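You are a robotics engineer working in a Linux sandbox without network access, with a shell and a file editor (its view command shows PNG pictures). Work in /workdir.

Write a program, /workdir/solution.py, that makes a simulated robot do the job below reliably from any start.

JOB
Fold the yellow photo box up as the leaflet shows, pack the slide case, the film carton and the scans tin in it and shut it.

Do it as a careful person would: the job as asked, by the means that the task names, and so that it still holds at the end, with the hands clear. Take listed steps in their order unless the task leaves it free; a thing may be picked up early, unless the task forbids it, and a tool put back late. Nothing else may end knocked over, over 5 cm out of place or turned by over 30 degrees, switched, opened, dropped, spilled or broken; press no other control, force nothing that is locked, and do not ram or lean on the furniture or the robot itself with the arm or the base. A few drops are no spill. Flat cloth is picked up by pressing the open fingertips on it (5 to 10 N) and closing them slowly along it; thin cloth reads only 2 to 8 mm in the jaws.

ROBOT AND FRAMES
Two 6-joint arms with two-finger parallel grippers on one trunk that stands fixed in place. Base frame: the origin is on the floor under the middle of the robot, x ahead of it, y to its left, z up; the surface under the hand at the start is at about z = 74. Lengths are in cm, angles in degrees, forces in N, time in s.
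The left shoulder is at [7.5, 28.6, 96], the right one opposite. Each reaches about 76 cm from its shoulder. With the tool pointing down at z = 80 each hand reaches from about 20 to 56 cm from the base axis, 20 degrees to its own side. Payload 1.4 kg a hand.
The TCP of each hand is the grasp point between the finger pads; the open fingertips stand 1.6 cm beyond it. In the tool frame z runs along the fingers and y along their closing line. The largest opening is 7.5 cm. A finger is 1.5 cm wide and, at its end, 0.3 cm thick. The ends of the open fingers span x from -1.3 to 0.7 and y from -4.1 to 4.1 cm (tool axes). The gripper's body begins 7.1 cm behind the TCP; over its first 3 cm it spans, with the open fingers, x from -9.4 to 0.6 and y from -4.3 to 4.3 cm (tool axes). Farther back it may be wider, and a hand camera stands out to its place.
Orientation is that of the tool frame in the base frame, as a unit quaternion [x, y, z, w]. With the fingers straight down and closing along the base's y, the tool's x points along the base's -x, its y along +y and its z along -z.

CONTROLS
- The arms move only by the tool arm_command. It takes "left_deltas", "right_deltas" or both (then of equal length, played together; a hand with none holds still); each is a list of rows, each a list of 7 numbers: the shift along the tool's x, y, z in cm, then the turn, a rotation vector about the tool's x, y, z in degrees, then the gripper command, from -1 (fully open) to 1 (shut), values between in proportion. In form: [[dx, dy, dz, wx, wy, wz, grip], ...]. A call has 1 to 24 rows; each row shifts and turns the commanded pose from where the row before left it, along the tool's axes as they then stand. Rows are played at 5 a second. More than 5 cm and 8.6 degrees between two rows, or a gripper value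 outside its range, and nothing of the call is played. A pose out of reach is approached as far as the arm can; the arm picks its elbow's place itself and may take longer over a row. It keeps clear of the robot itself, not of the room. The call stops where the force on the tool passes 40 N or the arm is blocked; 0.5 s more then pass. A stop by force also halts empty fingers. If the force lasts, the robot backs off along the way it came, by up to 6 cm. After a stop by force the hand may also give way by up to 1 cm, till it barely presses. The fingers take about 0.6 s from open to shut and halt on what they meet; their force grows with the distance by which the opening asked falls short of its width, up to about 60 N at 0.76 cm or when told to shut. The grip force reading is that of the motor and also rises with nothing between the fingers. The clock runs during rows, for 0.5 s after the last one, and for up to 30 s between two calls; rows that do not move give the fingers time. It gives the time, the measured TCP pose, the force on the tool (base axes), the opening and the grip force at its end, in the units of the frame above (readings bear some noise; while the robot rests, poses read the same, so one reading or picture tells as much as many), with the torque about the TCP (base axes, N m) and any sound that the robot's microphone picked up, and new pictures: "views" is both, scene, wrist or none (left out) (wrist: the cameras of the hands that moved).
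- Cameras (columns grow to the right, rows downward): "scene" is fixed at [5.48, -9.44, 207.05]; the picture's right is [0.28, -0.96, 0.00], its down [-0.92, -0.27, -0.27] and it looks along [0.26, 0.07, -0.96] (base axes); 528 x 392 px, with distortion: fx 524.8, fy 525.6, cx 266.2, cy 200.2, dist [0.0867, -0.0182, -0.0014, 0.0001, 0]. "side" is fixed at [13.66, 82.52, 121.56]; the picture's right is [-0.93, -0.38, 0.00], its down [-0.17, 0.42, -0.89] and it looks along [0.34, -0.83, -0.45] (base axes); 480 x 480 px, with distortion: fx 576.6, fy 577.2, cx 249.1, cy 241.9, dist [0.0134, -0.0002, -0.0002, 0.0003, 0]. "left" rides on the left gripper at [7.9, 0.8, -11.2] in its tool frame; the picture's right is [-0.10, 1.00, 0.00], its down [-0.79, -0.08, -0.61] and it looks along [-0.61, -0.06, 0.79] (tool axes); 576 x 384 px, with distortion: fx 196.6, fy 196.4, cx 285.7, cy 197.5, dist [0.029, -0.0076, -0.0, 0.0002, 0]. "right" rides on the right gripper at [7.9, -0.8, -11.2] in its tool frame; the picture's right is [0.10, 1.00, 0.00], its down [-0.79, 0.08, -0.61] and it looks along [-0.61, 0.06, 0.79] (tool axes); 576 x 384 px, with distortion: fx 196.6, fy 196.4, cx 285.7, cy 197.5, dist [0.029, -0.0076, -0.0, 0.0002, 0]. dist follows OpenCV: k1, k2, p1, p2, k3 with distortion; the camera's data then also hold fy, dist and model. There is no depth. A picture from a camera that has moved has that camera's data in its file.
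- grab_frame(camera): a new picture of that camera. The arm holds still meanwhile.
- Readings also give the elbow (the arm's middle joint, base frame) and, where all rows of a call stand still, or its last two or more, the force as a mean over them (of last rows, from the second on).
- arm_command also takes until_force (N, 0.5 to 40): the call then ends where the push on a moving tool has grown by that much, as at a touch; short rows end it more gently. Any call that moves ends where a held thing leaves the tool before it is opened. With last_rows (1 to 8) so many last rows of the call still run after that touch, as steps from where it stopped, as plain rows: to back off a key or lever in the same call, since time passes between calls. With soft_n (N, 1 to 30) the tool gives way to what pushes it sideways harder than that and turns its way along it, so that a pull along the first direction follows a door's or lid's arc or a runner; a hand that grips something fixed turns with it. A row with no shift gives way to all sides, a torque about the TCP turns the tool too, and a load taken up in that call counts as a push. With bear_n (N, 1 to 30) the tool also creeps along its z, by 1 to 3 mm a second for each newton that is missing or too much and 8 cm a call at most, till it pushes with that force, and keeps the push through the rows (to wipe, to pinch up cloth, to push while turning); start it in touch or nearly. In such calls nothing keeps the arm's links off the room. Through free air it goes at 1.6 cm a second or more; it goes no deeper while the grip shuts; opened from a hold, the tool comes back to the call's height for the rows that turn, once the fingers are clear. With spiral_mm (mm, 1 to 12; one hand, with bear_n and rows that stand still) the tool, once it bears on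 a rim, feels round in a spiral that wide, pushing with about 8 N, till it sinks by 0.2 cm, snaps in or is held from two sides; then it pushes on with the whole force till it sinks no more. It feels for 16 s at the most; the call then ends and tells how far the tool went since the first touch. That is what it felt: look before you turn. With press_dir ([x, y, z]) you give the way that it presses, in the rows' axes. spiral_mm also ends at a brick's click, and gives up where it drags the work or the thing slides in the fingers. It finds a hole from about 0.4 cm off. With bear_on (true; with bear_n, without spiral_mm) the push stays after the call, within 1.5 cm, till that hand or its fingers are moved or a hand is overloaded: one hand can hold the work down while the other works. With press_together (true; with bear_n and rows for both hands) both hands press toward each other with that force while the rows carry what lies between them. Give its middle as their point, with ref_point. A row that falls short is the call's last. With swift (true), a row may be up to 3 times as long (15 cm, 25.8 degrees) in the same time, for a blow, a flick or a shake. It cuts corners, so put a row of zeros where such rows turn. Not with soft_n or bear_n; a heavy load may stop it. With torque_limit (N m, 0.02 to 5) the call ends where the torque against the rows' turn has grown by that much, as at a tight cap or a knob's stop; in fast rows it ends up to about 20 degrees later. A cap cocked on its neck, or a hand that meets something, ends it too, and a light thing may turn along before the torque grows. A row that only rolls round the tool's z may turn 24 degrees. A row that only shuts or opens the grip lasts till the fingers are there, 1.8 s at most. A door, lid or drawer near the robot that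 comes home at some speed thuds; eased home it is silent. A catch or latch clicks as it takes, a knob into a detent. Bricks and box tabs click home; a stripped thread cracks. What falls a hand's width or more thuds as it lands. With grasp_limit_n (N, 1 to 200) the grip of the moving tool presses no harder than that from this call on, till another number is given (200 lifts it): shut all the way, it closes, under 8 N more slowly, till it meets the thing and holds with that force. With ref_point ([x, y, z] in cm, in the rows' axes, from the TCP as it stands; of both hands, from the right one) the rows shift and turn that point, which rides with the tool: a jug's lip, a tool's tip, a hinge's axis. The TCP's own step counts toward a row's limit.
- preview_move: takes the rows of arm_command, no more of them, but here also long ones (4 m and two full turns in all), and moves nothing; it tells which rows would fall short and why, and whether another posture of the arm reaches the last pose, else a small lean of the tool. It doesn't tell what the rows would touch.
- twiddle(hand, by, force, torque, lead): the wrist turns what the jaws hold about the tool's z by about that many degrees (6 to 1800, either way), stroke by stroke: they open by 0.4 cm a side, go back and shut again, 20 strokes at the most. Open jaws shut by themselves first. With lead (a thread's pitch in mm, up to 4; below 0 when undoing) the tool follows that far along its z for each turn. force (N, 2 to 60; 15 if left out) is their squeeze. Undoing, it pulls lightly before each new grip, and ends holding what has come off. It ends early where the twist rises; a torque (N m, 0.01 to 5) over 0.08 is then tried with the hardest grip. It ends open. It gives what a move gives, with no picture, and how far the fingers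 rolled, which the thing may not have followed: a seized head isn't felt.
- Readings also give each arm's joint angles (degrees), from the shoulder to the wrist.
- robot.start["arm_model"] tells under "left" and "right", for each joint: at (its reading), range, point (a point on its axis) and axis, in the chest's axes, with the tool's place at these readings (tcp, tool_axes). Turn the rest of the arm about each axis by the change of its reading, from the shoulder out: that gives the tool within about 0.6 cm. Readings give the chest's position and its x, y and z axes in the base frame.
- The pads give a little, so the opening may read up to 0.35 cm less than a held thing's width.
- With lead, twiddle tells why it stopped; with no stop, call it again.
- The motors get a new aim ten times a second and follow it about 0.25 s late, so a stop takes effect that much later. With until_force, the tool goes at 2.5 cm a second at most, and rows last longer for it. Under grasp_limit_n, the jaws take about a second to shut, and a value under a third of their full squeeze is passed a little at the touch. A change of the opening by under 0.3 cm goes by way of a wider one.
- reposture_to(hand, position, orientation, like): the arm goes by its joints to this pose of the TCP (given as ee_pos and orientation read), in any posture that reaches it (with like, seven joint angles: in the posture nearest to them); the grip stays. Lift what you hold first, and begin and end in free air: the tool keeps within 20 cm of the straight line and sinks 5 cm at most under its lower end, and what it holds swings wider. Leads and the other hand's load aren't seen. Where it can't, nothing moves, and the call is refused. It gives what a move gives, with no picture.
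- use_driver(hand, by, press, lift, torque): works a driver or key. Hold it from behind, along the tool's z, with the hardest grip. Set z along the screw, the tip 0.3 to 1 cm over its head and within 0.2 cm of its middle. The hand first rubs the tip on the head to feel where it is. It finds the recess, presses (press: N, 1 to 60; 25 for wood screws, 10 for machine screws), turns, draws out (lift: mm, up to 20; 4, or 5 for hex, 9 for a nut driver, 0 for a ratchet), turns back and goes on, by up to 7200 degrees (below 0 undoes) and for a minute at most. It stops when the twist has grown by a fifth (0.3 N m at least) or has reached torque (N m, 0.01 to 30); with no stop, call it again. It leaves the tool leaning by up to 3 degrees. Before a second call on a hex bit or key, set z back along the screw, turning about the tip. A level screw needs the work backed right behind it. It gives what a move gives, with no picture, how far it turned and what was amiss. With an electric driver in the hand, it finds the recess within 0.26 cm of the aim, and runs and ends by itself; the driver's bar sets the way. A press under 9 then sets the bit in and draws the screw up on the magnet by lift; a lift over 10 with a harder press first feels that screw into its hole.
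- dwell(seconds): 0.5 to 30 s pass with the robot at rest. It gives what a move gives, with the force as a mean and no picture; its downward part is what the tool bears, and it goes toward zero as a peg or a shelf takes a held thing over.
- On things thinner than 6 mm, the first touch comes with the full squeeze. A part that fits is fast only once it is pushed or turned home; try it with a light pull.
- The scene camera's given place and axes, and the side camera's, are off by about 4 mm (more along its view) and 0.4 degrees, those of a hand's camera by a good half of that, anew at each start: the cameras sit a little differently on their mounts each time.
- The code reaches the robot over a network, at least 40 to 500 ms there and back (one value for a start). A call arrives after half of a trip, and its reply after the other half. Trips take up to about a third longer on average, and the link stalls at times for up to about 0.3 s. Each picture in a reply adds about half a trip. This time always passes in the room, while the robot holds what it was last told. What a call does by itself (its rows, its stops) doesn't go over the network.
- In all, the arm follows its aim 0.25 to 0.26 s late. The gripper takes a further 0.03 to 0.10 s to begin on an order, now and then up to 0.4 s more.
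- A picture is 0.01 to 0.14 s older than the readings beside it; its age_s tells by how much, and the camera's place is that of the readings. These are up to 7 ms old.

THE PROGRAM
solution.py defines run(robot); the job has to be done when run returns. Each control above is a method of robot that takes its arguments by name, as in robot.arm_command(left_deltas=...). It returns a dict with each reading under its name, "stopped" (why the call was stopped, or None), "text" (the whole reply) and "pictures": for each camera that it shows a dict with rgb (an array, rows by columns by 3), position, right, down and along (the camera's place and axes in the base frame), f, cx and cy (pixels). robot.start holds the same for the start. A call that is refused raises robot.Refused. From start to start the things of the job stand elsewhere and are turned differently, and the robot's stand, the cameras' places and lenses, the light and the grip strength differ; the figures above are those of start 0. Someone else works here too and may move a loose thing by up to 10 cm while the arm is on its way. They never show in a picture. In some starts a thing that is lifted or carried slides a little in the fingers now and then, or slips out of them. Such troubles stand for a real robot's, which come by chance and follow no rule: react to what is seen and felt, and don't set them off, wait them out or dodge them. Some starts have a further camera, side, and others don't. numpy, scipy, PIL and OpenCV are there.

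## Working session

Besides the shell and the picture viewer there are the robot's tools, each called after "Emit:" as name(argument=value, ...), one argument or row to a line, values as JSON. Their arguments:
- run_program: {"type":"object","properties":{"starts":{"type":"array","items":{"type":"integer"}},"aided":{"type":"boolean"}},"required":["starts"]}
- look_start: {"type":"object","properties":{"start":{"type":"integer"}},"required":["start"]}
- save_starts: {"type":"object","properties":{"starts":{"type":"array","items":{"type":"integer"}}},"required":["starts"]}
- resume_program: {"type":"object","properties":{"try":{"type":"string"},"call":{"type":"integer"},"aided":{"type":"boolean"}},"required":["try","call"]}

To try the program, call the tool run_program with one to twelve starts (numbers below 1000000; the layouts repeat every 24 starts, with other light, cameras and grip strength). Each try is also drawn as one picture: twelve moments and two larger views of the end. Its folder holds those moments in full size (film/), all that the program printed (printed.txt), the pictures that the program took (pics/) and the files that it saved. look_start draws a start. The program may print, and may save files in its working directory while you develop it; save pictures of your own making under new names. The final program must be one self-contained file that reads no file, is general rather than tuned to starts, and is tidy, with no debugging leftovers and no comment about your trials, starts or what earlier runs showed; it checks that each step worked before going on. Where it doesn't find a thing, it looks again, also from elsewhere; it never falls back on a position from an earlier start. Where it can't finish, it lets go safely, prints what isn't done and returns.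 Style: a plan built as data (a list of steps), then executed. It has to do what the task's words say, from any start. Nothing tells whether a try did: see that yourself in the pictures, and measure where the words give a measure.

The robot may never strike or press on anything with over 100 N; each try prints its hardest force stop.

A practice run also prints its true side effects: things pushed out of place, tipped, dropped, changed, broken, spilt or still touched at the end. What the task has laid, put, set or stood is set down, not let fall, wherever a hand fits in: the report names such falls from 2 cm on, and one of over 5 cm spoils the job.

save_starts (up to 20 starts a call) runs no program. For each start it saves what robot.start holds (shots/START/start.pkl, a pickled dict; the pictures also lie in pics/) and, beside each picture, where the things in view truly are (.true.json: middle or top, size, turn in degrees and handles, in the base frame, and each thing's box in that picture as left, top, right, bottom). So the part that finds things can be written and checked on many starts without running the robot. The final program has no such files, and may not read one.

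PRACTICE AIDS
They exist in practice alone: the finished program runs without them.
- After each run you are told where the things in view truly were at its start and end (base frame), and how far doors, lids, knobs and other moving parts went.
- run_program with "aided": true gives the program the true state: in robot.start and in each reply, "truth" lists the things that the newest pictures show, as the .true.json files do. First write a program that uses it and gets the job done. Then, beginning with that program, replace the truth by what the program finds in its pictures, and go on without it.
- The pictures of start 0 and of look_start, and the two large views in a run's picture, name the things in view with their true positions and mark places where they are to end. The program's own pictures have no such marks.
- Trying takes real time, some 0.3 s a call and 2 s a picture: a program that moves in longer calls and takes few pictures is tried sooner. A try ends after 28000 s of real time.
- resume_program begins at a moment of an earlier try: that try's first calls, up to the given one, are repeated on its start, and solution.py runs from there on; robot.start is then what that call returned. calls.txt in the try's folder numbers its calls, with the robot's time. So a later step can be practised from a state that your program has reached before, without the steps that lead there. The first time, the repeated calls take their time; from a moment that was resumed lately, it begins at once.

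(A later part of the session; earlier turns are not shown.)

```bash
cd /workdir && cat src/a_geom.py src/b_arm.py src/c_box.py
```

```text
"""Folds the yellow photo box as its leaflet shows, packs three things in it and shuts it.

Lengths are in cm, angles in degrees.  The box frame has its origin on the table under the
middle of the base, -y toward the front wall and +y toward the lid.  A pose is a pair (p, R).
"""
import cv2
import numpy as np
from scipy.ndimage import map_coordinates
from scipy.spatial import cKDTree
from scipy.spatial.distance import cdist
from scipy.spatial.transform import Rotation

# ---------------------------------------------------------------- geometry
X, Y, Z = np.eye(3)


def sind(a):
    return np.sin(np.radians(a))


def cosd(a):
    return np.cos(np.radians(a))


def norm(v):
    return np.linalg.norm(v, axis=-1)


def unit(v):
    return v / np.maximum(norm(v), 1e-9)[..., None]


def turn(axis, angle=1.0):
    """Rotation matrices for the rotation vectors axis * angle (any number of them)."""
    v = np.radians(np.asarray(axis, float) * np.asarray(angle, float)[..., None])
    return Rotation.from_rotvec(v.reshape(-1, 3)).as_matrix().reshape(v.shape + (3,))


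def rotvec(R):
    return Rotation.from_matrix(R.reshape(-1, 3, 3)).as_rotvec(degrees=True).reshape(R.shape[:-1])


def apply(R, v):
    return np.einsum('...ij,...j->...i', R, v)


def transposed(R):
    return np.swapaxes(R, -1, -2)


def heading(v):
    return np.degrees(np.arctan2(v[..., 1], v[..., 0]))


def segment_gap(a, b, c, d):
    """Distance between the segments a-b and c-d."""
    u, v, w = b - a, d - c, a - c
    uu, vv, uv, uw, vw = (np.einsum('...i,...i', m, n) for m, n in ((u, u), (v, v), (u, v), (u, w), (v, w)))
    s = np.clip((uv * vw - vv * uw) / (uu * vv - uv * uv + 1e-9), 0, 1)
    t = np.clip((uv * s + vw) / (vv + 1e-9), 0, 1)
    s = np.clip((uv * t - uw) / (uu + 1e-9), 0, 1)
    return norm(w + s[..., None] * u - t[..., None] * v)


# ---------------------------------------------------------------- the arms
HANDS = {'left': 1, 'right': -1}
OTHER = {'left': 'right', 'right': 'left'}
JOINT_RANGE = np.array([[-148, 173], [-88, 118], [2, 175], [-88, 88], [2, 178], [-118, 118.0]])
STIFFNESS = np.array([200, 380, 290, 14, 11, 9.0])      # N m per radian
TCP = np.array([4.4, 0, 16.63])                         # from the wrist, tool axes
TIP = 1.6                                               # fingertips beyond the TCP
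OPEN = 7.5
UPPER_ARM, FOREARM, WRIST = 26.4, np.array([-6, 0, 24.5]), 7.4


def chain(hand, q):
    """Points, axes and link frames of the six joints."""
    s = HANDS[hand]
    p = np.broadcast_to(np.array([6, 30.0 * s, 96]), q.shape[:-1] + (3,))
    R = np.eye(3)
    points, axes, frames = [], [], []
    links = ((-s * Z, 2 * X), (Y, UPPER_ARM * Z), (Y, FOREARM), (Y, WRIST * Z), (-s * X, 0 * X), (-s * Z, TCP))
    for i, (axis, link) in enumerate(links):
        R = R @ turn(axis, q[..., i] - 90 * (i == 4))
        points.append(p)
        axes.append(R @ axis)
        frames.append(R)
        p = p + R @ link
    return np.stack(points + [p], -2), np.stack(axes, -2), frames


def tool_pose(hand, q):
    points, _, frames = chain(hand, q)
    return points[..., 6, :], frames[5]


def joints_for(hand, p, R):
    """Joint angles for tool poses, and how many degrees they keep from the limits."""
    s = HANDS[hand]
    wrist = p - R @ TCP - [6, 30 * s, 96]
    yaw = heading(wrist)
    M = turn(Z, -yaw) @ R
    pitch = np.degrees(np.arctan2(M[..., 0, 2], M[..., 2, 2])) % 360
    r = norm(wrist[..., :2]) - 2 - WRIST * sind(pitch)
    z = wrist[..., 2] - WRIST * cosd(pitch)
    fore = norm(FOREARM)
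    k = (r * r + z * z - UPPER_ARM ** 2 - fore ** 2) / (2 * UPPER_ARM * fore)
    bend = np.degrees(np.arccos(np.clip(k, -1, 1)))
    shoulder = np.degrees(np.arctan2(r, z) - np.arctan2(fore * sind(bend), UPPER_ARM + fore * cosd(bend)))
    elbow = bend + np.degrees(np.arctan2(-FOREARM[0], FOREARM[2]))
    q = np.stack([-s * yaw, shoulder, elbow, pitch - shoulder - elbow,
                  90 + s * np.degrees(np.arcsin(np.clip(M[..., 1, 2], -1, 1))),
                  -s * np.degrees(np.arctan2(M[..., 1, 0], M[..., 1, 1]))], -1)
    margin = np.minimum(q - JOINT_RANGE[:, 0], JOINT_RANGE[:, 1] - q).min(-1)
    return q, np.minimum(margin, bend - 12 - 100 * np.maximum(k - 1, 0))


def spheres_along(rods, spacing):
    """Rows of (link, x, y, z, radius) that fill the given rods."""
    return np.array([[link, *centre, radius] for link, a, b, radius in rods
                     for centre in np.linspace(a, b, int(norm(np.subtract(a, b)) / spacing) + 2)])


# Links: 0 forearm, 1 wrist, 2 gripper body and camera.
ARM_SHAPE = spheres_along([
    (0, (-3, 0, -22), (0, 0, -2), 3.7), (0, (0.6, -1.8, 0.7), (0.6, 1.8, 0.7), 3.2),
    (1, (-7.5, 0, 0.8), (-3, 0, 0.4), 2.8), (1, (-7.3, 0, -2.3), (1.4, 0, -2.9), 2.8),
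    (2, (-4.4, 0, -18.1), (-4.4, 0, -12), 2.9), (2, (-8.6, -3.9, -8.5), (-8.6, 3.9, -8.5), 1.1),
    (2, (-0.6, -4.0, -8.0), (-0.6, 4.0, -8.0), 1.1), (2, (-5.9, -3.7, -8.4), (-3.3, -3.7, -8.4), 1.1),
    (2, (-5.9, 3.7, -8.4), (-3.3, 3.7, -8.4), 1.1), (2, (2, 0, -12.2), (6, 0, -12.2), 0.9),
    (2, (8.6, -0.5, -12.1), (8.6, 0.5, -12.1), 1.7)], 3.0)
# One finger, from its pad's face outward.
FINGER_SHAPE = spheres_along([
    (2, (0.2, 0.25, 1.3), (0.4, 2.3, -6.4), 0.3), (2, (-0.6, 0.25, 1.2), (-9.3, 2.3, -6.2), 0.3),
    (2, (-2.5, 0.3, -0.5), (-9.2, 0.3, -6.2), 0.3), (2, (0.4, 0.3, -1), (0.4, 0.3, -6.4), 0.3)], 2.2)
RADII = np.r_[ARM_SHAPE[:, 4], FINGER_SHAPE[:, 4], FINGER_SHAPE[:, 4]]


def arm_spheres(hand, q, gap):
    """Centres of the spheres that stand for the arm; RADII gives their sizes."""
    points, _, frames = chain(hand, q)
    parts = []
    for link, (point, frame) in enumerate(((3, 2), (4, 3), (6, 5))):
        parts.append(points[..., point, None, :] + ARM_SHAPE[ARM_SHAPE[:, 0] == link, 1:4] @ transposed(frames[frame]))
    finger = FINGER_SHAPE[:, 1:4] + np.asarray(gap)[..., None, None] / 2 * Y
    for mirror in (1, -1):
        parts.append(points[..., 6, None, :] + (finger * [1, mirror, 1]) @ transposed(frames[5]))
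    return np.concatenate(parts, -2)


def trunk_gap(spheres):
    """Clearance between an arm and the robot's own cross beam."""
    out = np.stack([spheres[..., 0] - 16.2, abs(spheres[..., 1]) - 43.7, abs(spheres[..., 2] - 82.7) - 3.7], -1)
    return (norm(np.maximum(out, 0)) + np.minimum(out.max(-1), 0) - RADII).min(-1)


def arms_gap(many, other):
    """Clearance of each arm posture in many from all the postures in other."""
    a, b = many.reshape(-1, 3).astype(np.float32), other.reshape(-1, 3).astype(np.float32)
    radii = np.tile(RADII, len(b) // len(RADII)).astype(np.float32)
    gaps = np.concatenate([(cdist(part, b) - radii).min(1) for part in np.array_split(a, len(a) // 4000 + 1)])
    return (gaps.reshape(many.shape[:-1]) - RADII).min(-1)


# ---------------------------------------------------------------- the blank
CARD = 0.27


class Panel:
    """A convex piece of the flat blank, hinged to its parent."""

    def __init__(self, parent, hinge, out, corners):
        self.parent = parent
        self.hinge = np.array([*hinge, CARD / 2])
        self.out = np.array([*out, 0.0])
        self.axis = np.cross(self.out, Z)
        corners = np.array([[x, y, CARD / 2] for x, y in corners])
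        if np.cross(corners[1] - corners[0], corners[2] - corners[1])[2] < 0:
            corners = corners[::-1]
        self.corners = corners
        edges = np.roll(corners, -1, 0) - corners
        self.normals = unit(np.cross(edges, Z))
        rim = [(c + e * t, n) for c, e, n in zip(corners, edges, self.normals)
               for t in (np.arange(int(norm(e) / 0.4) + 1) + 0.5) / (int(norm(e) / 0.4) + 1)]
        self.rim, self.rim_normals = map(np.array, zip(*rim))
        grid = np.stack(np.meshgrid(np.arange(-13.65, 14, 0.7), np.arange(-18.9, 32, 0.7), CARD / 2), -1).reshape(-1, 3)
        self.face = grid[self.outside(grid) < -0.1]

    def outside(self, points):
        return (points @ self.normals.T - (self.corners * self.normals).sum(1)).max(-1)


def make_panels():
    def strip(y0, w0, y1, w1):
        return [(-w0, y0), (w0, y0), (w1, y1), (-w1, y1)]

    panels = {
        'base': Panel(None, (0, 0), (0, 1), strip(-7.65, 8.65, 7.65, 8.65)),
        'front wall': Panel('base', (0, -7.65), (0, -1), strip(-7.65, 8.78, -12.97, 8.78)),
        'wall top': Panel('front wall', (0, -12.97), (0, -1), strip(-12.97, 8.4, -13.64, 8.4)),
        'inner wall': Panel('wall top', (0, -13.64), (0, -1), strip(-13.64, 8.4, -18.73, 8.13)),
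        'back wall': Panel('base', (0, 7.65), (0, 1), strip(7.65, 8.6, 12.95, 8.6)),
        'lid': Panel('back wall', (0, 12.95), (0, 1), strip(12.95, 8.25, 27.2, 8.25)),
        'flap': Panel('lid', (0, 27.2), (0, 1), strip(27.2, 7.75, 31.75, 6.55))}
    wing = [(8.2, 13.5), (9.2, 13.8), (10.2, 14.6), (11.3, 16.1), (12.7, 18.65), (12.7, 24.9), (8.2, 26.6)]
    ear = [(9.0, 7.33), (13.8, 7.33), (13.8, 11.3), (12.75, 13.28), (9.0, 13.28)]
    for side, s in (('left', -1), ('right', 1)):
        panels[side + ' side'] = Panel('base', (8.65 * s, 0), (s, 0),
                                       [(8.65 * s, -7.33), (13.97 * s, -7.33), (13.97 * s, 7.33), (8.65 * s, 7.33)])
        panels[side + ' wing'] = Panel('lid', (8.2 * s, 21.7), (s, 0), [(x * s, y) for x, y in wing])
        for end, e in (('front', -1), ('back', 1)):
            panels[f'{side} {end} ear'] = Panel(side + ' side', (11.3 * s, 7.33 * e), (0, e),
                                                [(x * s, y * e) for x, y in ear])
    return panels


PANELS = make_panels()


def family(name):
    """A panel and all that hang on it."""
    return [name] + [kin for child, panel in PANELS.items() if panel.parent == name for kin in family(child)]


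def span(name):
    """How far from its hinge a panel ends, with all that hang on it."""
    return max(((PANELS[kin].corners - PANELS[name].hinge) @ PANELS[name].out).max() for kin in family(name))


def panel_poses(angles):
    """For each panel the pose that takes its points on the flat blank into the box frame."""
    poses = {'base': (np.zeros(3), np.eye(3))}
    for name, panel in PANELS.items():
        if panel.parent:
            p, R = poses[panel.parent]
            fold = turn(panel.axis, angles.get(name, 0.0))
            poses[name] = (p + R @ (panel.hinge - fold @ panel.hinge), R @ fold)
    return poses


def card_points(poses, part, names=PANELS):
    return np.vstack([poses[n][0] + getattr(PANELS[n], part) @ poses[n][1].T for n in names])


def card_depth(poses, eye, rays, skip=()):
    """How far along each ray from the eye (box frame) the nearest card lies."""
    depth = np.full(len(rays), np.inf)
    for name, (p, R) in poses.items():
        if name not in skip:
            origin, way = (eye - p) @ R, rays @ R
            t = (CARD / 2 - origin[2]) / np.where(abs(way[:, 2]) < 1e-9, 1e-9, way[:, 2])
            hit = (t > 0) & (PANELS[name].outside(origin + t[:, None] * way) < 0.02)
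            depth = np.where(hit, np.minimum(depth, t), depth)
    return depth
```

```bash
cd /workdir && cat src/e_arms.py src/f_plan.py
```

```text
# ---------------------------------------------------------------- moving
JOINT_LAG = np.array([0.05, 0.2, 0.15, 0.7, 0.7, 1.2])   # how far friction holds a joint back


class Failed(Exception):
    """A step did not work out."""


class Arms:
    """Moves the hands to true poses, allowing for the soft joints."""

    def __init__(self, robot, belief):
        self.robot, self.belief, self.reading = robot, belief, robot.start
        self.aim = {hand: self.read(hand) for hand in HANDS}
        self.opening = {hand: min(self.gap(hand), OPEN) for hand in HANDS}
        self.goal = {hand: self.joints(hand) for hand in HANDS}
        self.trim = {hand: np.zeros(6) for hand in HANDS}

    def read(self, hand):
        return (np.array(self.reading[hand + '_ee_pos'], float),
                Rotation.from_quat(self.reading[hand + '_orientation']).as_matrix())

    def joints(self, hand):
        return joints_for(hand, *self.read(hand))[0]

    def pose(self, hand):
        return self.belief.true_pose(hand, self.joints(hand))

    def gap(self, hand):
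        return self.reading[hand + '_finger_gap']

    def force(self, hand):
        return np.array(self.reading[hand + '_contact_force'], float)

    def spheres(self, hand):
        return arm_spheres(hand, joints_for(hand, *self.pose(hand))[0], self.gap(hand))

    def grip_value(self, gap):
        return float(np.clip(1 - 2 * gap / OPEN, -1, 1))

    def send(self, hand, rows, **options):
        """Plays rows; gives the reason if they were stopped."""
        for i in range(0, len(rows), 24):
            self.reading = self.robot.arm_command(**{hand + '_deltas': rows[i:i + 24]}, **options)
            if self.reading['stopped'] or 'out of reach' in self.reading['text']:
                self.aim[hand], self.goal[hand] = self.read(hand), self.joints(hand)
                return self.reading['stopped'] or 'out of reach'
        return None

    def follow(self, hand, ps, Rs, gaps=None, pushes=None, points=None, speed=8.0, spin=35.0, rest=0, **options):
        """Moves through true poses, leaning into the given pushes (N) at the given points."""
        ps, Rs, rows = np.reshape(ps, (-1, 3)), np.reshape(Rs, (-1, 3, 3)), []
        gaps = np.broadcast_to(self.opening[hand] if gaps is None else gaps, len(ps))
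        for i, goal in enumerate(self.belief.reading_for(hand, ps, Rs)):
            q = goal + self.trim[hand] + JOINT_LAG * np.tanh((goal - self.goal[hand]) / 0.7)
            if pushes is not None:
                pivots, axes, _ = chain(hand, goal)
                lever = np.reshape(points, (-1, 3))[i] - ps[i] + pivots[6] - pivots[:6]
                q = q + np.degrees((np.cross(lever / 100, np.reshape(pushes, (-1, 3))[i]) * axes).sum(1) / STIFFNESS)
            (p0, R0), (p1, R1) = self.aim[hand], tool_pose(hand, np.clip(q, JOINT_RANGE[:, 0] + 0.5, JOINT_RANGE[:, 1] - 0.5))
            w = rotvec(R0.T @ R1)
            count = int(max(norm(p1 - p0) / speed, norm(w) / spin, abs(gaps[i] - self.opening[hand]) / 10) * 5) + 1
            for k in range(count):
                gap = self.opening[hand] + (gaps[i] - self.opening[hand]) * (k + 1) / count
                rows.append([*((p1 - p0) @ R0 @ turn(w, k / count) / count).tolist(), *(w / count).tolist(), self.grip_value(gap)])
            self.aim[hand], self.goal[hand], self.opening[hand] = (p1, R1), goal, float(gaps[i])
        return self.send(hand, rows + [[0.0] * 6 + rows[-1][6:]] * rest, **options)

    def grip(self, hand, gap, rows=1, **options):
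        self.opening[hand] = gap
        return self.send(hand, [[0.0] * 6 + [self.grip_value(gap)]] * rows, **options)

    def shift(self, hand, way, gap=None, speed=10.0, **options):
        """Shifts the aim by a vector, whatever the hand touches."""
        count = int(norm(way) / speed * 5) + 1
        self.opening[hand] = self.opening[hand] if gap is None else gap
        p, R = self.aim[hand]
        self.aim[hand] = p + way, R
        self.goal[hand] = self.goal[hand] + joints_for(hand, p + way, R)[0] - joints_for(hand, p, R)[0]
        return self.send(hand, [[*(way @ R / count).tolist(), 0.0, 0.0, 0.0, self.grip_value(self.opening[hand])]] * count, **options)

    def settle(self, hand, p, R, gap=None, within=0.2):
        """Goes to a pose in free air and corrects what the joints fall short by."""
        self.follow(hand, p, R, gap, rest=1)
        for _ in range(2):
            if norm(self.pose(hand)[0] - p) < within:
                break
            miss = self.goal[hand] - self.joints(hand)
            q = joints_for(hand, *self.aim[hand])[0] + miss
            self.trim[hand], kept = q - self.goal[hand], self.trim[hand]
            self.follow(hand, p, R, rest=1)
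            self.trim[hand] = kept

    def swing(self, hand, q):
        """Goes by the joints to the posture q."""
        p, R = tool_pose(hand, q)
        try:
            self.reading = self.robot.reposture_to(hand=hand, position=p.tolist(),
                                                   orientation=Rotation.from_matrix(R).as_quat().tolist())
        except self.robot.Refused:
            if self.follow(hand, *self.belief.true_pose(hand, np.linspace(self.joints(hand), q, 9)[1:]), speed=15):
                raise Failed(f'the {hand} arm cannot get there')
            return
        self.aim[hand], self.goal[hand] = (p, R), q

    def wait(self, seconds):
        self.reading = self.robot.dwell(seconds=seconds)

    def bear(self, hand, newtons):
        """Presses straight down, and goes on pressing while the other hand works."""
        down = (-Z @ self.aim[hand][1]).tolist()
        stopped = self.grip(hand, self.opening[hand], rows=7, bear_n=newtons, press_dir=down, bear_on=True)
        self.aim[hand], self.goal[hand] = self.read(hand), self.joints(hand)
        return stopped


# ---------------------------------------------------------------- choosing how to stand the hands
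DOWN = np.diag([-1.0, 1.0, -1.0])
INNER, MIDDLE, OUTER = -1, 0, 1
LEANS = np.arange(-36, 37, 9)
PARK = {hand: joints_for(hand, np.array([25, 43.0 * s, 97]), DOWN)[0] for hand, s in HANDS.items()}


def grid(*axes):
    return np.stack(np.meshgrid(*axes, indexing='ij'), -1).reshape(-1, len(axes)).astype(float)


class Stroke:
    """Turns ways about a hinge into tool poses.

    A way is (along, out, up, roll, gap, finger): the place of the inner or outer fingertip, or of
    the point between them, from the hinge; how far the wrist leans in over the hinge; the opening.
    A stance is (shift along the hinge, lean along it, extra roll, turn of the tool about its own z).
    """

    def __init__(self, origin, out, hand=None, stance=None):
        self.origin, self.hand, self.stance = np.array([*origin[:2], 0.0]), hand, stance
        self.axes = np.column_stack([np.cross(out, Z), out, Z])
        self.press = np.array([18.0, 21.0])

    def poses(self, box, ways, stance=None):
        """Tool positions, orientations and the fingertip's places in the room."""
        shift, lean, roll, twist = np.moveaxis((self.stance if stance is None else stance)[..., None], -2, 0)
        ways = np.atleast_2d(ways)
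        axes = box[1] @ self.axes
        R = axes @ turn(X, ways[:, 3] + roll) @ turn(Y, lean) @ DOWN
        tips = box[0] + box[1] @ self.origin + (ways[:, :3] + shift[..., None] * X) @ axes.T
        p = tips - apply(R @ turn(Z, (twist + 90) % 180 - 90), TIP * Z + (ways[:, 4] * ways[:, 5] / 2)[:, None] * Y)
        return p, R @ turn(Z, twist), tips

    def way_of(self, box, pose, gap, finger):
        """The way that the tool is at."""
        axes, R = box[1] @ self.axes, pose[1] @ turn(Z, -self.stance[3])
        tip = pose[0] + R @ turn(Z, (self.stance[3] + 90) % 180 - 90) @ [0, gap * finger / 2, TIP]
        tip = (tip - box[0] - box[1] @ self.origin) @ axes - self.stance[0] * X
        closing = R[:, 1] @ axes
        return np.array([*tip, heading(closing[1:]) - self.stance[2], gap, finger])


class Room:
    """What the arms have to keep clear of."""

    def __init__(self, points):
        self.tree = cKDTree(points)

    def gap(self, spheres):
        near = self.tree.query(spheres, distance_upper_bound=9)[0]
        body = slice(0, len(ARM_SHAPE))
        above = (spheres[..., body, 2] - RADII[body] - TABLE).min(-1)
        return np.minimum(np.minimum((near - RADII).min(-1), above), np.minimum(trunk_gap(spheres) - 0.7, 5))


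def posture_costs(hand, p, R, gaps, room):
    """Joints, spheres and a cost for each of several ways through the same number of poses."""
    q, margin = joints_for(hand, p, R)
    margin = margin.min(1)
    cost, spheres = np.full(len(q), np.inf), np.zeros(q.shape[:2] + (len(RADII), 3))
    fit = margin > 7
    if fit.any():
        spheres[fit] = arm_spheres(hand, q[fit], gaps)
        clear = room.gap(spheres[fit]).min(1)
        cost[fit] = np.where(clear > 0.5, (np.maximum(16 - margin[fit], 0) / 5) ** 2 + np.maximum(2 - clear, 0) ** 2, np.inf)
    return spheres, cost


def tip_holds(box, spots):
    """Poses, opening and costs with which the shut fingertips press on one of the spots (x, y, cost)."""
    tilts = np.vstack([[0, 0], grid([14, 26, 36], np.arange(0, 360, 45))])
    options = grid(np.arange(len(spots)), np.arange(len(tilts)), np.arange(0, 360, 30)).astype(int)
    spot, (tilt, way) = spots[options[:, 0]], tilts[options[:, 1]].T
    R = turn(np.c_[cosd(way), sind(way), 0 * way], tilt) @ turn(Z, options[:, 2]) @ DOWN
    p = box[0] + np.c_[spot[:, :2], np.full(len(spot), CARD)] @ box[1].T - R @ (TIP * Z)
    slant = np.degrees(np.arccos(unit(R @ (TCP + TIP * Z)) @ -Z))
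    return p[slant < 38], R[slant < 38], 0.0, (spot[:, 2] + (slant / 22) ** 2 + (tilt / 35) ** 2)[slant < 38]


def ear_holds(box):
    """The same for the slanting edges of the open fingers, laid across both back ears."""
    tilts = np.array([28.0, 33, 38])
    R = box[1] @ turn(X, -tilts) @ turn(Z, 90) @ DOWN
    return box[0] + box[1] @ [0, 7.7, 5.4] - R @ [-3.1, 0, -0.5], R, OPEN, ((tilts - 35) / 8) ** 2


def hold_options(hand, holds, room):
    """The costs, poses and spheres of those holds that the hand can take, the cheapest first."""
    p, R, gap, costs = holds
    spheres, cost = posture_costs(hand, p[:, None], R[:, None], gap, room)
    cost += costs
    order = np.argsort(cost)[:np.isfinite(cost).sum()]
    return cost[order], p[order], R[order], spheres[order, 0]


def choose(p, R, gaps, costs, room, holds=None, hands=HANDS):
    """Picks a hand and one of several ways through poses; holds gives the other hand's options to hold the card.

    Gives (cost, hand, which way, the working arm's spheres, holding pose).
    """
    best = (np.inf, None, None, None, None)
    for hand in hands:
        spheres, cost = posture_costs(hand, p, R, gaps, room)
        cost += costs
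        options = None
        for i in np.argsort(cost)[:14]:
            if cost[i] >= best[0]:
                break
            if holds is None:
                best = (cost[i], hand, i, spheres[i], None)
                break
            options = options or holds(OTHER[hand])
            way_in = joints_for(hand, p[i, 0] + 3 * Z, R[i, 0])[0] - np.outer([9, 20, 34], np.eye(6)[0])
            swept = np.vstack([spheres[i, ::2], arm_spheres(hand, way_in, gaps[0])])
            for first in range(0, min(len(options[0]), 900), 150):
                if cost[i] + options[0][first] >= best[0]:
                    break
                part = slice(first, first + 150)
                clear = arms_gap(options[3][part], swept)
                total = cost[i] + options[0][part] + np.where(clear > 2, np.maximum(4 - clear, 0) ** 2 / 2, np.inf)
                j = total.argmin()
                if total[j] < best[0]:
                    best = (total[j], hand, i, spheres[i], (options[1][first + j], options[2][first + j]))
    return best


# ---------------------------------------------------------------- the ways of the fingers
def polar(radius, angle, outside=0.0):
    """(out, up) of a point on a panel folded to this angle, or so far outside its middle plane."""
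    return np.array([radius * cosd(angle) + outside * sind(angle), CARD / 2 + radius * sind(angle) - outside * cosd(angle)])


def pinch_ways(width, angle, roll):
    """The inner fingertip bears on the card inside the crease; the outer pad takes the panel's edge up.

    Gives the ways from the open set-down to the full roll, and the panel's angle at the end.
    """
    foot = np.clip(width * cosd(angle) + 0.8 - OPEN, max(-0.8 - angle / 13, -3.2), -0.8)
    level = min(angle / 6 - 4, 0)
    rolls = np.linspace(level, roll, 5)
    rise = (width * sind(angle - level) + foot * sind(level) - foot * sind(rolls)) / width
    ahead = np.interp(np.degrees(np.arcsin(np.clip(rise, -1, 1))), [0, 32, 50], [0, 32, 90])
    gaps = np.r_[min(width * cosd(angle) + 1.2 - foot, OPEN), width * cosd(ahead) - foot * cosd(rolls)]
    return np.array([[0, foot, CARD, r, gap, INNER] for r, gap in zip([level, *rolls], gaps)]), roll + ahead[-1]


def sprung_back(angle):
    """Where a crease comes to rest after it was folded this far."""
    return max(0.58 * angle - 8, 0.4 * angle)


def ear_ways(side, end):
    """The outer pad takes the ear round by its far end, nearly onto the side wall, and lets it back."""
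    path = [(4.9, 1.2, 1.5), (4.8, 3.0, 1.5), (4.0, 4.1, 1.6), (2.2, 4.4, 1.8), (0.3, 4.3, 1.8), (-1.7, 3.8, 1.9),
            (-3.2, 2.4, 2.1), (-3.6, 0.6, 2.3), (-2.8, 3.0, 2.4), (0.4, 4.2, 3.0), (1.4, 4.2, 7)]
    outside = polar(5.2, side)[0] + 3.0
    return np.array([[end * 12.2, outside, height, -6, 6.5, OUTER] for height in (7.5, 1.5)] +
                    [[end * (7.33 + beyond), *polar(height, side, -inward), -6, 4.5, OUTER] for beyond, inward, height in path])


def upright_ways():
    """The outer pad nudges a side wall upright."""
    return np.array([[0, out, up, -4, 5.5, OUTER] for out, up in ((3.7, 8), (3.7, 3.9), (-0.1, 3.9), (2, 4.2), (2, 8))])


def front_ways(states):
    """The inner fingertip hooks the inner wall near its edge and takes the three front panels through states.

    A state gives their angles, the fingertip's distance from the inner wall's crease, the roll and the opening.
    Gives the ways and the pushes that the creases need along them.
    """
    ways, pushes = [], []
    for wall, top, inner, touch, roll, gap in states:
        angle = wall + top + inner
        edge = polar(5.32, wall) + polar(0.67, wall + top) + polar(5.09, angle) - 2 * polar(0, 0)
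        lying = max(angle, 105 + roll)
        ways.append([0, *(edge + polar(touch - 5.09, lying, np.interp(angle, [130, 200], [0.45, 0.15])) - polar(0, 0)), roll, gap, INNER])
        pushes.append([0, -2.5 * sind(lying), 2.5 * min(cosd(lying), 0)])
    return np.array(ways), np.array(pushes)


RAISING = [(0, 1, 21, 3.6, -42, 0), (2, 5, 32, 3.6, -42, 0), (8, 9, 40, 3.6, -42, 0), (21, 11, 43, 3.6, -42, 0),
           (45, 11, 44, 3.6, -40, 0), (68, 11, 44, 3.6, -35, 0), (82, 12, 46, 3.6, -30, 0)]
ROLLING = [(48, 2, 24, 3.4, -35, 6), (68, 9, 38, 3.5, -32, 6), (86, 12, 46, 3.6, -26, 6), (90, 17, 66, 3.6, -17, 6),
           (90, 22, 92, 3.6, -8, 5.4), (90, 28, 116, 3.7, -3, 3.9), (90, 48, 120, 3.9, 0, 2.4)]


WALL, LID = 5.3, 14.25


def flap_ways(flap):
    """The jaws take the upright flap and lift the lid and the back wall by it."""
    ways = []
    for angle, roll, height in ((0, 0, 7.5), (0, 0, 2.2), (12, 7, 2.2), (25, 16, 2.2), (38, 26, 2.2), (24, 12, 2.2), (20, 5, 7)):
        ways.append([0, *(polar(WALL + LID, angle) + polar(height, flap + roll) - polar(0, 0)), roll, 3.5, MIDDLE])
    return np.array(ways)


def back_ways(start):
    """The shut fingertips get behind the lid's far end and take it, with the back wall, upright."""
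    ways = []
    for angle in np.r_[start, np.linspace(start, 92, 6)]:
        roll = np.interp(angle, [45, 92], [-42, -14])
        lying = min(75 + roll + 30, 90)
        ways.append([0, *(polar(WALL + LID, angle, 0.3) - 2.2 * np.array([cosd(max(lying, angle)), sind(max(lying, angle))])), roll, 0, MIDDLE])
    ways = np.array(ways)
    ways[0, 1] += 2.5
    ways[2:, 1] -= 0.5
    return np.vstack([ways[0] + [0, 0, 5, 0, 0, 0], ways])


def lid_ways():
    """The shut fingertips take the lid from upright down onto the box."""
    return np.array([[0, *(polar(12, 90 + angle, 0.4) + [0, WALL]), np.interp(angle, [0, 60], [-14, 0]), 0, MIDDLE]
                     for angle in (15, 30, 45, 55, 65, 72, 78, 84, 90)])
```

```bash
cd /workdir && cat src/g_job.py; cat dev/aid.py
```

```text
# ---------------------------------------------------------------- the job
class Job:
    def __init__(self, robot):
        self.robot = robot
        self.belief = Belief(robot.start)
        self.arms = Arms(robot, self.belief)
        self.leaflet, self.things, self.holding = None, {}, None

    # ----- looking
    def view(self, name):
        view = View(name, self.robot.grab_frame(camera=name)['pictures'][name], self.belief.mounts[name])
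        self.belief.expect((name, 'play'), 0)
        view.eye, view.axes = self.belief.camera(view)
        for hand in HANDS:
            view.hide(self.arms.spheres(hand), RADII + (0.6 if hand == name else 1.5))
            if hand != name:
                pivots = chain(hand, self.arms.joints(hand))[0]
                view.hide(np.vstack([np.linspace(pivots[i], pivots[i + 1], 7) for i in (1, 2)]), np.full(14, 6.5))
        return view

    def look(self, name, *hinges):
        """Brings the estimate of the box up to date from one camera; the named hinges may be anywhere."""
        view = self.view(name)
        if not self.belief.fit(view, hinges):
            place, _ = find_box([view], self.belief.angles(), self.belief['box'], (12.5, 12.5, 32))
            self.belief.expect('box', place, [1.2, 1.2, 4])
            if not self.belief.fit(view, hinges):
                raise Failed('the box is not where it was')
        return view

    def room(self, skip=()):
        p, R = self.belief.box()
        poses = panel_poses(self.belief.angles())
        names = [name for name in PANELS if name == 'base' or name not in skip]
        card = np.vstack([card_points(poses, part, names) for part in ('face', 'rim')])
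        leaflet = leaflet_face(np.linspace(-22, 22, 30)[:, None], np.linspace(0, 1.03, 20)) - X
        points = [p + card[card[:, 2] > 0.9] @ R.T, leaflet @ turn(Z, self.leaflet[2]).T + [*self.leaflet[:2], TABLE]]
        return Room(np.vstack(points + [thing.points() for thing in self.things.values()]))

    # ----- getting about
    def travel(self, hand, q):
        """Takes the arm to a posture, by a detour where the straight way is not clear."""
        room, other, start = self.room(), self.arms.spheres(OTHER[hand]), self.arms.joints(hand)

        def raised(joints, height):
            p, R = tool_pose(hand, joints)
            return joints_for(hand, p + height * Z, R)[0]

        def clearance(route):
            ways = np.vstack([np.linspace(a, b, 12) for a, b in zip(route, route[1:])])
            spheres = arm_spheres(hand, joints_for(hand, *self.belief.true_pose(hand, ways))[0], self.arms.gap(hand))
            gaps = np.minimum(np.minimum(room.gap(spheres), arms_gap(spheres, other) - 1), spheres[..., 2].min(1) - TABLE - 1)
            return (gaps - np.minimum(np.interp(np.arange(len(gaps)), [0, 4, len(gaps) - 5, len(gaps) - 1],
                                                [gaps[0] - 0.3, 2, 2, gaps[-1] - 0.3]), 2)).min()

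        ups = [(raised(start, height), raised(q, height)) for height in (5, 10)]
        detours = [[]] + [way for a, b in ups for way in ([(a + b) / 2], [a], [b], [a, b])] + [[PARK[hand]], [ups[0][0], PARK[hand], ups[0][1]]]
        routes = [[start, *detour, q] for detour in detours if all(joints_for(hand, *tool_pose(hand, v))[1] > 1 for v in detour)]
        for posture in max(routes, key=lambda route: min(clearance(route), 0) - 0.01 * len(route))[1:]:
            self.arms.swing(hand, posture)

    def go(self, hand, p, R):
        self.belief.expect((hand, 'play'), 0)
        self.travel(hand, self.belief.reading_for(hand, p, R))

    def park(self, hand):
        if abs(self.arms.joints(hand) - PARK[hand]).max() > 5:
            self.travel(hand, PARK[hand])

    def make_way(self, hand, spheres):
        """Parks the hand if it is near where the other arm is going to be."""
        if arms_gap(self.arms.spheres(hand), spheres) < 6:
            self.park(hand)

    def hold(self, hand, p, R, gap):
        """Pins the card to the table."""
        self.make_way(OTHER[hand], arm_spheres(hand, joints_for(hand, p + np.outer([0, 7], Z), R)[0], gap))
        self.arms.grip(hand, gap, grasp_limit_n=20)
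        self.go(hand, p + 7 * Z, R)
        if gap:
            self.look(hand)
            self.arms.settle(hand, p + 2 * Z, R)
        self.arms.follow(hand, [p + Z, p], [R, R], speed=12)
        self.holding = hand
        if self.arms.bear(hand, 17):
            raise Failed('could not hold the card down')

    def let_go(self):
        if self.holding:
            hand, self.holding = self.holding, None
            self.arms.shift(hand, 9 * Z, speed=15)

    def take_stance(self, stroke, ways, stances, skip, holds=None):
        """Plans a stroke, lets the other hand take one of the holds and brings the working hand over its start."""
        box, room = self.belief.box(), self.room(skip)
        task = *stroke.poses(box, ways, stances)[:2], ways[:, 4], ((stances[:, :3] / [5, 22, 14]) ** 2).sum(1), room
        cost, hold = np.inf, None
        if self.holding and holds and norm(holds[0] - self.arms.pose(self.holding)[0]).min() < 2:
            held = np.zeros(1), [None], [None], self.arms.spheres(self.holding)[None]
            cost, hand, i, spheres, _ = choose(*task, lambda hand: held, [OTHER[self.holding]])
        if cost > 3:
            self.let_go()
            room = self.room(['left back ear', 'right back ear'] if holds and holds[2] else ())
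            cost, hand, i, spheres, hold = choose(*task, holds and (lambda hand: hold_options(hand, holds, room)))
        if hand is None:
            raise Failed('out of reach')
        stroke.hand, stroke.stance = hand, stances[i]
        if hold:
            self.hold(OTHER[hand], *hold, holds[2])
        elif not self.holding:
            self.make_way(OTHER[hand], spheres)
        p, R, _ = stroke.poses(self.belief.box(), ways[0])
        self.go(hand, p[0], R[0])
        self.arms.grip(hand, ways[0, 4], rows=3, grasp_limit_n=30)
        self.look(hand)

    def tip(self, hand):
        """The point between the fingertips, in the box frame."""
        (p, R), box = self.arms.pose(hand), self.belief.box()
        return (p + R @ (TIP * Z) - box[0]) @ box[1]

    def trace(self, stroke, ways, pushes=None, gaps=None, **options):
        """Takes the fingers through ways; pushes are (along, out, up) in N."""
        box, ways = self.belief.box(), np.atleast_2d(ways)
        p, R, tips = stroke.poses(box, ways)
        if pushes is not None:
            pushes = np.broadcast_to(pushes, tips.shape) @ (box[1] @ stroke.axes).T
        return self.arms.follow(stroke.hand, p, R, ways[:, 4] if gaps is None else gaps, pushes, tips, **options)

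    def approach(self, stroke, way):
        p, R, _ = stroke.poses(self.belief.box(), way)
        self.arms.settle(stroke.hand, p[0], R[0], way[4])

    def way(self, stroke, finger):
        return stroke.way_of(self.belief.box(), self.arms.pose(stroke.hand), self.arms.gap(stroke.hand), finger)

    # ----- folding
    def rise(self, name):
        """The angle of a panel; the narrow wall top counts as one with the inner wall."""
        return self.belief[name][0] + (name == 'wall top') * self.belief['inner wall'][0]

    def fold(self, name, enough, beyond=0.8):
        """Folds a flat panel up with one hand, pinch by pinch, until it rests at the angle that is enough."""
        panel = PANELS[name]
        stroke = Stroke(panel.hinge, panel.out)
        first, last = pinch_ways(span(name), 0, 45)[0], pinch_ways(span(name), min(enough, 50), 45)[0]
        ways = np.vstack([first[0] + [0, 0, 7, 0, 0, 0], first[[0, 3, 5]], last[[0, 3, 5]]])
        self.take_stance(stroke, ways, grid([-1.5, 0, 1.5], LEANS, [0], [0, 180]), family(name))
        for _ in range(12):
            if self.rise(name) > enough:
                return self.trace(stroke, self.way(stroke, INNER) + [0, 0, 6, 0, 0, 0])
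            self.pinch(stroke, name, beyond)
        raise Failed(f'the {name} does not stay up')

    def pinch(self, stroke, name, beyond):
        """Takes a panel as far over as one pinch and one roll of the hand will, and looks where it stays."""
        angle = self.rise(name)
        ways, reached = pinch_ways(span(name), angle, 45 if angle > 4 else 28)
        self.trace(stroke, ways[0] + [0, 0, 1, 0, 0, 0])
        self.trace(stroke, ways[0], [0, 0, -7], speed=3, rest=1)
        shut = max(-ways[0, 1] * cosd(45) - beyond, 0.5)
        ways[:, 2] = self.way(stroke, INNER)[2]
        stopped = self.trace(stroke, ways[1], [0, 0, -stroke.press[0]], gaps=shut, rest=3, grasp_limit_n=14 if angle < 4 else 10)
        stroke.press += -6 if stopped else 0.6 * np.clip(21 - self.arms.force(stroke.hand)[2], -8, 5)
        if not stopped:
            ways[:, :2] = self.way(stroke, INNER)[:2]
            pushes = np.linspace([0, 0, -stroke.press[0]], [0, -4 * (angle > 45), -stroke.press[1]], 5)[1:]
            stopped = self.trace(stroke, ways[2:], pushes, gaps=shut, spin=22, rest=3 if angle > 18 else 0)
            stroke.press[1] += -6 if stopped else 0.6 * np.clip(21 - self.arms.force(stroke.hand)[2], -8, 5)
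        if angle > 55 and not stopped:
            self.arms.wait(12)
        way = self.way(stroke, INNER)
        way[4] = OPEN
        self.trace(stroke, [way, [0, way[1], 1.2, 25, OPEN, INNER], [0, way[1], 2.5, 0, OPEN, INNER]], rest=1)
        self.belief.loosen('box', [0.6, 0.6, 2])
        self.belief.expect(name, max(sprung_back(reached), angle), 8)
        if 'side' in name and angle > 45:
            for ear in family(name)[1:]:
                self.belief.expect(ear, -7, 6)
        self.look(stroke.hand, name)

    def tuck(self, name):
        """Turns an ear in, nearly onto its side wall, so that it springs back to a right angle."""
        side = PANELS[name].parent
        stroke, end = Stroke(PANELS[side].hinge, PANELS[side].out), PANELS[name].out @ PANELS[side].axis
        spots = np.c_[grid([-4.5, 0, 4.5], [2, 5, 10]), np.tile([0, 0, 0.8], 3)] * [1, -PANELS[name].out[1], 1]
        stances = grid([0], [-14, 0, 14], [-6, 0], 90 - 90 * end + np.arange(-45, 46, 15))
        stances = stances[abs(sind(stances[:, 3])) < 0.6]
        for _ in range(3):
            self.take_stance(stroke, ear_ways(self.belief[side][0], end), stances, [name, side], tip_holds(self.belief.box(), spots))
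            ways = ear_ways(self.belief[side][0], end)
            self.trace(stroke, ways[:2])
            self.trace(stroke, ways[2:10], speed=7, rest=8)
            self.trace(stroke, ways[10:], rest=1)
            self.belief.loosen('box', [0.5, 0.5, 2])
            self.belief.expect(side, 72, 6)
            self.belief.expect(name, 85, 8)
            self.look(stroke.hand, name)
            if self.belief[name][0] > 68:
                return
        raise Failed(f'the {name} does not stay in')

    def nudge(self, side):
        """Sets a side wall as upright as its crease will leave it."""
        stroke, ways = Stroke(PANELS[side].hinge, PANELS[side].out), upright_ways()
        spots = np.c_[grid([-4.5, 0, 4.5], [-4, 0, 4, 10]), np.tile([0, 0, 0, 0.5], 3)]
        self.take_stance(stroke, ways, grid([-3, 0, 3], LEANS, [-8, 0], [0, 180]), family(side), tip_holds(self.belief.box(), spots))
        self.trace(stroke, ways[:3], rest=3)
        self.trace(stroke, ways[3:])
        self.belief.expect(side, 84, 3)

    def carry(self, place):
        """Takes the box by a raised side wall and slides it to a place (x, y, yaw)."""
        self.let_go()
        places = np.linspace(self.belief['box'], place, 5)
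        boxes = [(np.array([x, y, TABLE]), turn(Z, yaw)) for x, y, yaw in places]
        stances, options = grid([-4, 0, 4], LEANS, [-15, -5, 5], [0, 180]), []
        for side in ('left side', 'right side'):
            if self.belief[side][0] > 45:
                stroke = Stroke(PANELS[side].hinge, PANELS[side].out)
                middle = polar(3.0, self.belief[side][0])
                ways = np.array([[0, middle[0], height, 0, 4.5, MIDDLE] for height in (7.5, middle[1])])
                poses = [stroke.poses(boxes[0], ways, stances)] + [stroke.poses(box, ways[1], stances) for box in boxes[1:]]
                p, R = (np.concatenate([pose[k] for pose in poses], 1) for k in (0, 1))
                costs = (((stances[:, :3] + [0, 0, 5]) / [5, 22, 14]) ** 2).sum(1)
                options.append((*choose(p, R, np.full(p.shape[1], 4.5), costs, self.room(PANELS)), stroke, ways))
        cost, hand, i, spheres, _, stroke, ways = min(options, key=lambda option: option[0])
        if hand is None:
            raise Failed('the box cannot be moved')
        stroke.hand, stroke.stance = hand, stances[i]
        self.make_way(OTHER[hand], spheres)
        p, R, _ = stroke.poses(self.belief.box(), ways[0])
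        self.go(hand, p[0], R[0])
        self.arms.grip(hand, 4.5, rows=3)
        self.look(hand)
        self.trace(stroke, ways[1])
        self.arms.grip(hand, 0.0, rows=4, grasp_limit_n=12)
        p, R = zip(*(stroke.poses(box, ways[1])[:2] for box in boxes[1:]))
        self.arms.follow(hand, np.array(p), np.array(R), speed=10, spin=25, rest=1)
        self.belief.expect('box', place, [0.8, 0.8, 3])
        self.trace(stroke, ways[::-1], rest=1)
        self.look(hand)

    def raise_front(self):
        """Hooks the lifted edge of the inner wall and takes the front wall upright."""
        stroke, (ways, pushes) = Stroke(PANELS['front wall'].hinge, PANELS['front wall'].out), front_ways(RAISING)
        before = np.array([[0, 13.0, height, -42, 0, INNER] for height in (6, 0.8)])
        spots = np.c_[grid([-4.5, 0, 4.5], [0, 4]), [0.4, 0.6, 0, 0.2, 0.4, 0.6]]
        self.take_stance(stroke, np.vstack([before, ways]), grid([-1.5, 0, 1.5], LEANS, [-8, 0, 8], [0, 180]),
                         family('front wall'), tip_holds(self.belief.box(), spots))
        self.approach(stroke, before[1])
        self.trace(stroke, ways, pushes, speed=5, rest=8)
        self.trace(stroke, [ways[-2], ways[-3] + [0, 2, 1, 0, 0, 0], ways[-3] + [0, 4, 4, 10, 0, 0]], rest=1)
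        self.belief.loosen('box', [0.4, 0.4, 1.5])
        self.belief.expect('front wall', 48, 6)
        self.belief.expect('inner wall', 25, 5)
        self.look(stroke.hand, 'front wall')

    def roll_front(self):
        """Rolls the wall top and the inner wall over the ears and presses the tabs home."""
        stroke, (ways, pushes) = Stroke(PANELS['front wall'].hinge, PANELS['front wall'].out), front_ways(ROLLING)
        before = ways[0] + [[0, 2.5, 3, 0, 0, 0], [0, 2, 0, 0, 0, 0]]
        skip = family('front wall') + ['left front ear', 'right front ear']
        self.take_stance(stroke, np.vstack([before, ways]), grid([-1.5, 0, 1.5], LEANS, [-8, 0, 8], [0, 180]), skip, ear_holds(self.belief.box()))
        self.approach(stroke, before[1])
        for way, push in zip(ways, pushes):
            self.trace(stroke, way, push, speed=4)
        self.arms.grip(stroke.hand, 0.0, rows=5, grasp_limit_n=30)
        self.arms.shift(stroke.hand, -0.6 * Z, speed=1)
        self.arms.grip(stroke.hand, 4.0, rows=2)
        self.trace(stroke, [0, -0.3, 8.0, 0, 4, MIDDLE])
        self.let_go()
        self.belief.loosen('box', [0.4, 0.4, 1.5])
        for name in skip + ['left side', 'right side']:
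            self.belief.expect(name, 90, 3)

    def raise_back(self):
        """Lifts the lid by its flap, then pushes it and the back wall upright."""
        wall = PANELS['back wall']
        stroke, skip = Stroke(wall.hinge, wall.out), family('back wall')
        spots = np.c_[grid([-3, 0, 3], [-3, -1, 1]), np.tile([0, 0.1, 0.2], 3)]
        self.take_stance(stroke, flap_ways(self.belief['flap'][0]), grid([-3, 0, 3], LEANS, [-8, 0], [0, 180]), skip, tip_holds(self.belief.box(), spots))
        ways = flap_ways(self.belief['flap'][0])
        self.trace(stroke, ways[1])
        self.arms.grip(stroke.hand, 0.0, rows=4, grasp_limit_n=10)
        self.trace(stroke, ways[2:5], gaps=0.0)
        self.trace(stroke, ways[5], gaps=0.0)
        self.trace(stroke, ways[5:], rest=1)
        self.belief.expect('back wall', 14, 6)
        self.look(stroke.hand, 'back wall')
        self.take_stance(stroke, back_ways(self.belief['back wall'][0]), grid([-3, 0, 3], LEANS, [-8, 0, 8], [0, 180]), skip, tip_holds(self.belief.box(), spots))
        ways = back_ways(self.belief['back wall'][0])
        for part in (ways[1:3], ways[3:5], ways[5:]):
            self.trace(stroke, part)
        self.arms.wait(8)
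        self.trace(stroke, [ways[-2], ways[-3], ways[-3] + [0, 5, 1, 0, 0, 0]])
        self.belief.expect('back wall', 55, 6)
        self.look(stroke.hand, 'back wall')
        self.let_go()

    def shut(self):
        wall = PANELS['back wall']
        stroke, skip = Stroke(wall.hinge, wall.out), family('back wall')
        spots = np.array([[0, -8.6, 0]])
        ways = np.vstack([back_ways(self.belief['back wall'][0])[1:], lid_ways()])
        self.take_stance(stroke, ways, grid([-1.5, 0, 1.5], LEANS, [-8, 0, 8], [0, 180]), skip, tip_holds(self.belief.box(), spots))
        self.trace(stroke, ways[:7])
        for way in ways[7:]:
            self.trace(stroke, way)
        self.arms.wait(12)
        self.trace(stroke, ways[-1] + [0, 0, 3, 0, 0, 0])
        self.trace(stroke, ways[-1] + [0, 0, 12, 0, 0, 0])
        self.let_go()

class DevThing:
    def __init__(s,t): s.t=t
    def points(s):
        t=s.t; return grid(*[np.linspace(-v/2,v/2,5) for v in t['size']])@turn(Z,t['yaw']).T+t['centre']
def devjob(robot):
    tap=Tap(robot); 
    if STATE is not None:
        import base64,zlib
        st=min((pickle.loads(zlib.decompress(base64.b64decode(v))) for v in STATE),key=lambda st:norm(st['arms']['aim']['left'][0]-tap.start.get('left_ee_pos',tap.start['pictures'].get('left',{}).get('position',0)))+norm(st['arms']['aim']['right'][0]-tap.start.get('right_ee_pos',0))); tap.n=st['n']; tap.T={**st['T'],**tap.T}
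        job=Job.__new__(Job); job.__dict__.update(st['job']); job.robot=tap; job.belief=Belief.__new__(Belief); job.belief.__dict__.update(st['belief'])
        job.arms=Arms.__new__(Arms); job.arms.__dict__.update(st['arms'],robot=tap,belief=job.belief,reading=tap.start if 'left_ee_pos' in tap.start else tap.dwell(seconds=.5)); job.things={}
        for n,t in st['things'].items():
            K=DevThing if 't' in t else Thing; job.things[n]=K.__new__(K); job.things[n].__dict__.update(t)
    else: job=Job(tap)
    job.stroke=None
    def hook(name,k,r):
        B=job.belief; txt=''
        if 'left_ee_pos' in r:
            h=k.get('hand') or ('left' if 'left_deltas' in k else 'right' if 'right_deltas' in k else job.stroke.hand if job.stroke else 'left'); p,R=B.box()
            q=joints_for(h,np.array(r[h+'_ee_pos']),Rotation.from_quat(r[h+'_orientation']).as_matrix())[0]; P,Q=B.true_pose(h,q); g=r[h+'_finger_gap']; F=np.array(r[h+'_contact_force'])@R; s=job.stroke
            if name=='reposture_to' and not r['stopped']: return
            if s is not None and s.hand==h: a=s.way_of((p,R),(P,Q),g,-1); b=s.way_of((p,R),(P,Q),g,1); txt=f'a{a[0]:.1f} I{f1(a[1:3])} O{f1(b[1:3])} r{a[3]:.0f} F{f1(F@s.axes)}'
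            else: txt=f2((P+Q@[0,0,TIP]-p)@R)+' F'+f1(F)
            txt=h[0]+' '+txt+f' g{g:.1f}'+(f" {r[h+'_grip_force']:.0f}N" if r[h+'_grip_force']>2 else '')
            extra=[l for l in r['text'].split('\n') if not l.startswith(('left_','right_','time_s','chest','left joints','right joints','stops so far')) and 'as much as was asked' not in l]
            if extra and ('bear_n' not in k or r['stopped']): txt+=' !'+' | '.join(extra)[:200]
            log(tap.n,txt,tap.changes())
    tap.hook=hook
    return tap,job
PLAN=[]
def _wrap():
    ts,lk,ft=Job.take_stance,Job.look,Belief.fit
    def take_stance(s,stroke,*a,**k):
        s.stroke=stroke
        try: return ts(s,stroke,*a,**k)
        finally: log('  plan',*PLAN,stroke.hand,stroke.stance,s.holding and f1(s.tip(s.holding))); PLAN.clear()
    ch=choose
    def choose2(*a,**k):
        t=_time.time(); r=ch(*a,**k); PLAN.append('%.1f/%.1fs'%(r[0],_time.time()-t)); return r
    globals()['choose']=choose2
    def look(s,name,*hs):
        B=s.belief; pickle.dump((B.__dict__,hs,{h:(s.arms.joints(h),s.arms.gap(h)) for h in HANDS},name),open(f'prior_{s.robot.n+1}.pkl','wb')); b0=B['box'].copy(); a0=B.angles(); v=lk(s,name,*hs); T=s.robot.T; a=B.angles()
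        log(s.robot.n,'look',name,'moved',f1(B['box']-b0),'play',f1(B[name,'play']),sum(v[0] for v in B.seen.values()),*[f"{SHORT[n]}:{a0[n]:.0f}>{a[n]:.0f}({T[n]['now']:.0f})" for n in a if n in T and (abs(a[n]-T[n]['now'])>2.5 or abs(a[n]-a0[n])>2)],s.robot.changes())
        pickle.dump((B.x,B.cov,T),open(f'belief_{s.robot.n}.pkl','wb'))
        if AID:
            for n in a:
                if n in T: B.expect(n,T[n]['now'],1)
        return v
    Job.take_stance,Job.look=take_stance,look
_wrap(); AID=True
def dump(job,tag):
    st=dict(belief=job.belief.__dict__,arms={k:v for k,v in job.arms.__dict__.items() if k not in('robot','belief','reading')},job={k:v for k,v in job.__dict__.items() if k not in('robot','belief','arms','things','stroke','ex')},things={n:t.__dict__ for n,t in job.things.items()},T=job.robot.T,n=job.robot.n)
    open(f'state_{job.robot.n}_{tag.replace(" ","_")}.pkl','wb').write(pickle.dumps(st)); job.robot.save()
def devsurvey(job):
    tap=job.robot
    for h in HANDS: job.arms.swing(h,PARK[h])
    v=job.view('scene'); place,sc=find_box([v],job.belief.angles(),(40,10,0),(22,30,56)); job.belief.expect('box',place,[1,1,2]); job.look('scene'); job.leaflet,s2=find_leaflet([v]); log('box',job.belief['box'],sc,'leaflet',job.leaflet,s2)
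    job.things={n:DevThing(tap.T[n]) for n in ('slide case','film carton','scans tin') if n in tap.T}
def devrun(job,steps):
    import traceback
    tap=job.robot
    try:
        for st in steps:
            log('==',*st,'t=',job.arms.reading['time_s']); getattr(job,st[0])(*st[1:]); job.stroke=None
            if AID:
                for n in HINGES:
                    if n in tap.T: job.belief.expect(n,tap.T[n]['now'],3)
            dump(job,'_'.join(map(str,st)))
    except Exception: log(traceback.format_exc()[-900:])
    finally: tap.save()
STATE=None
```

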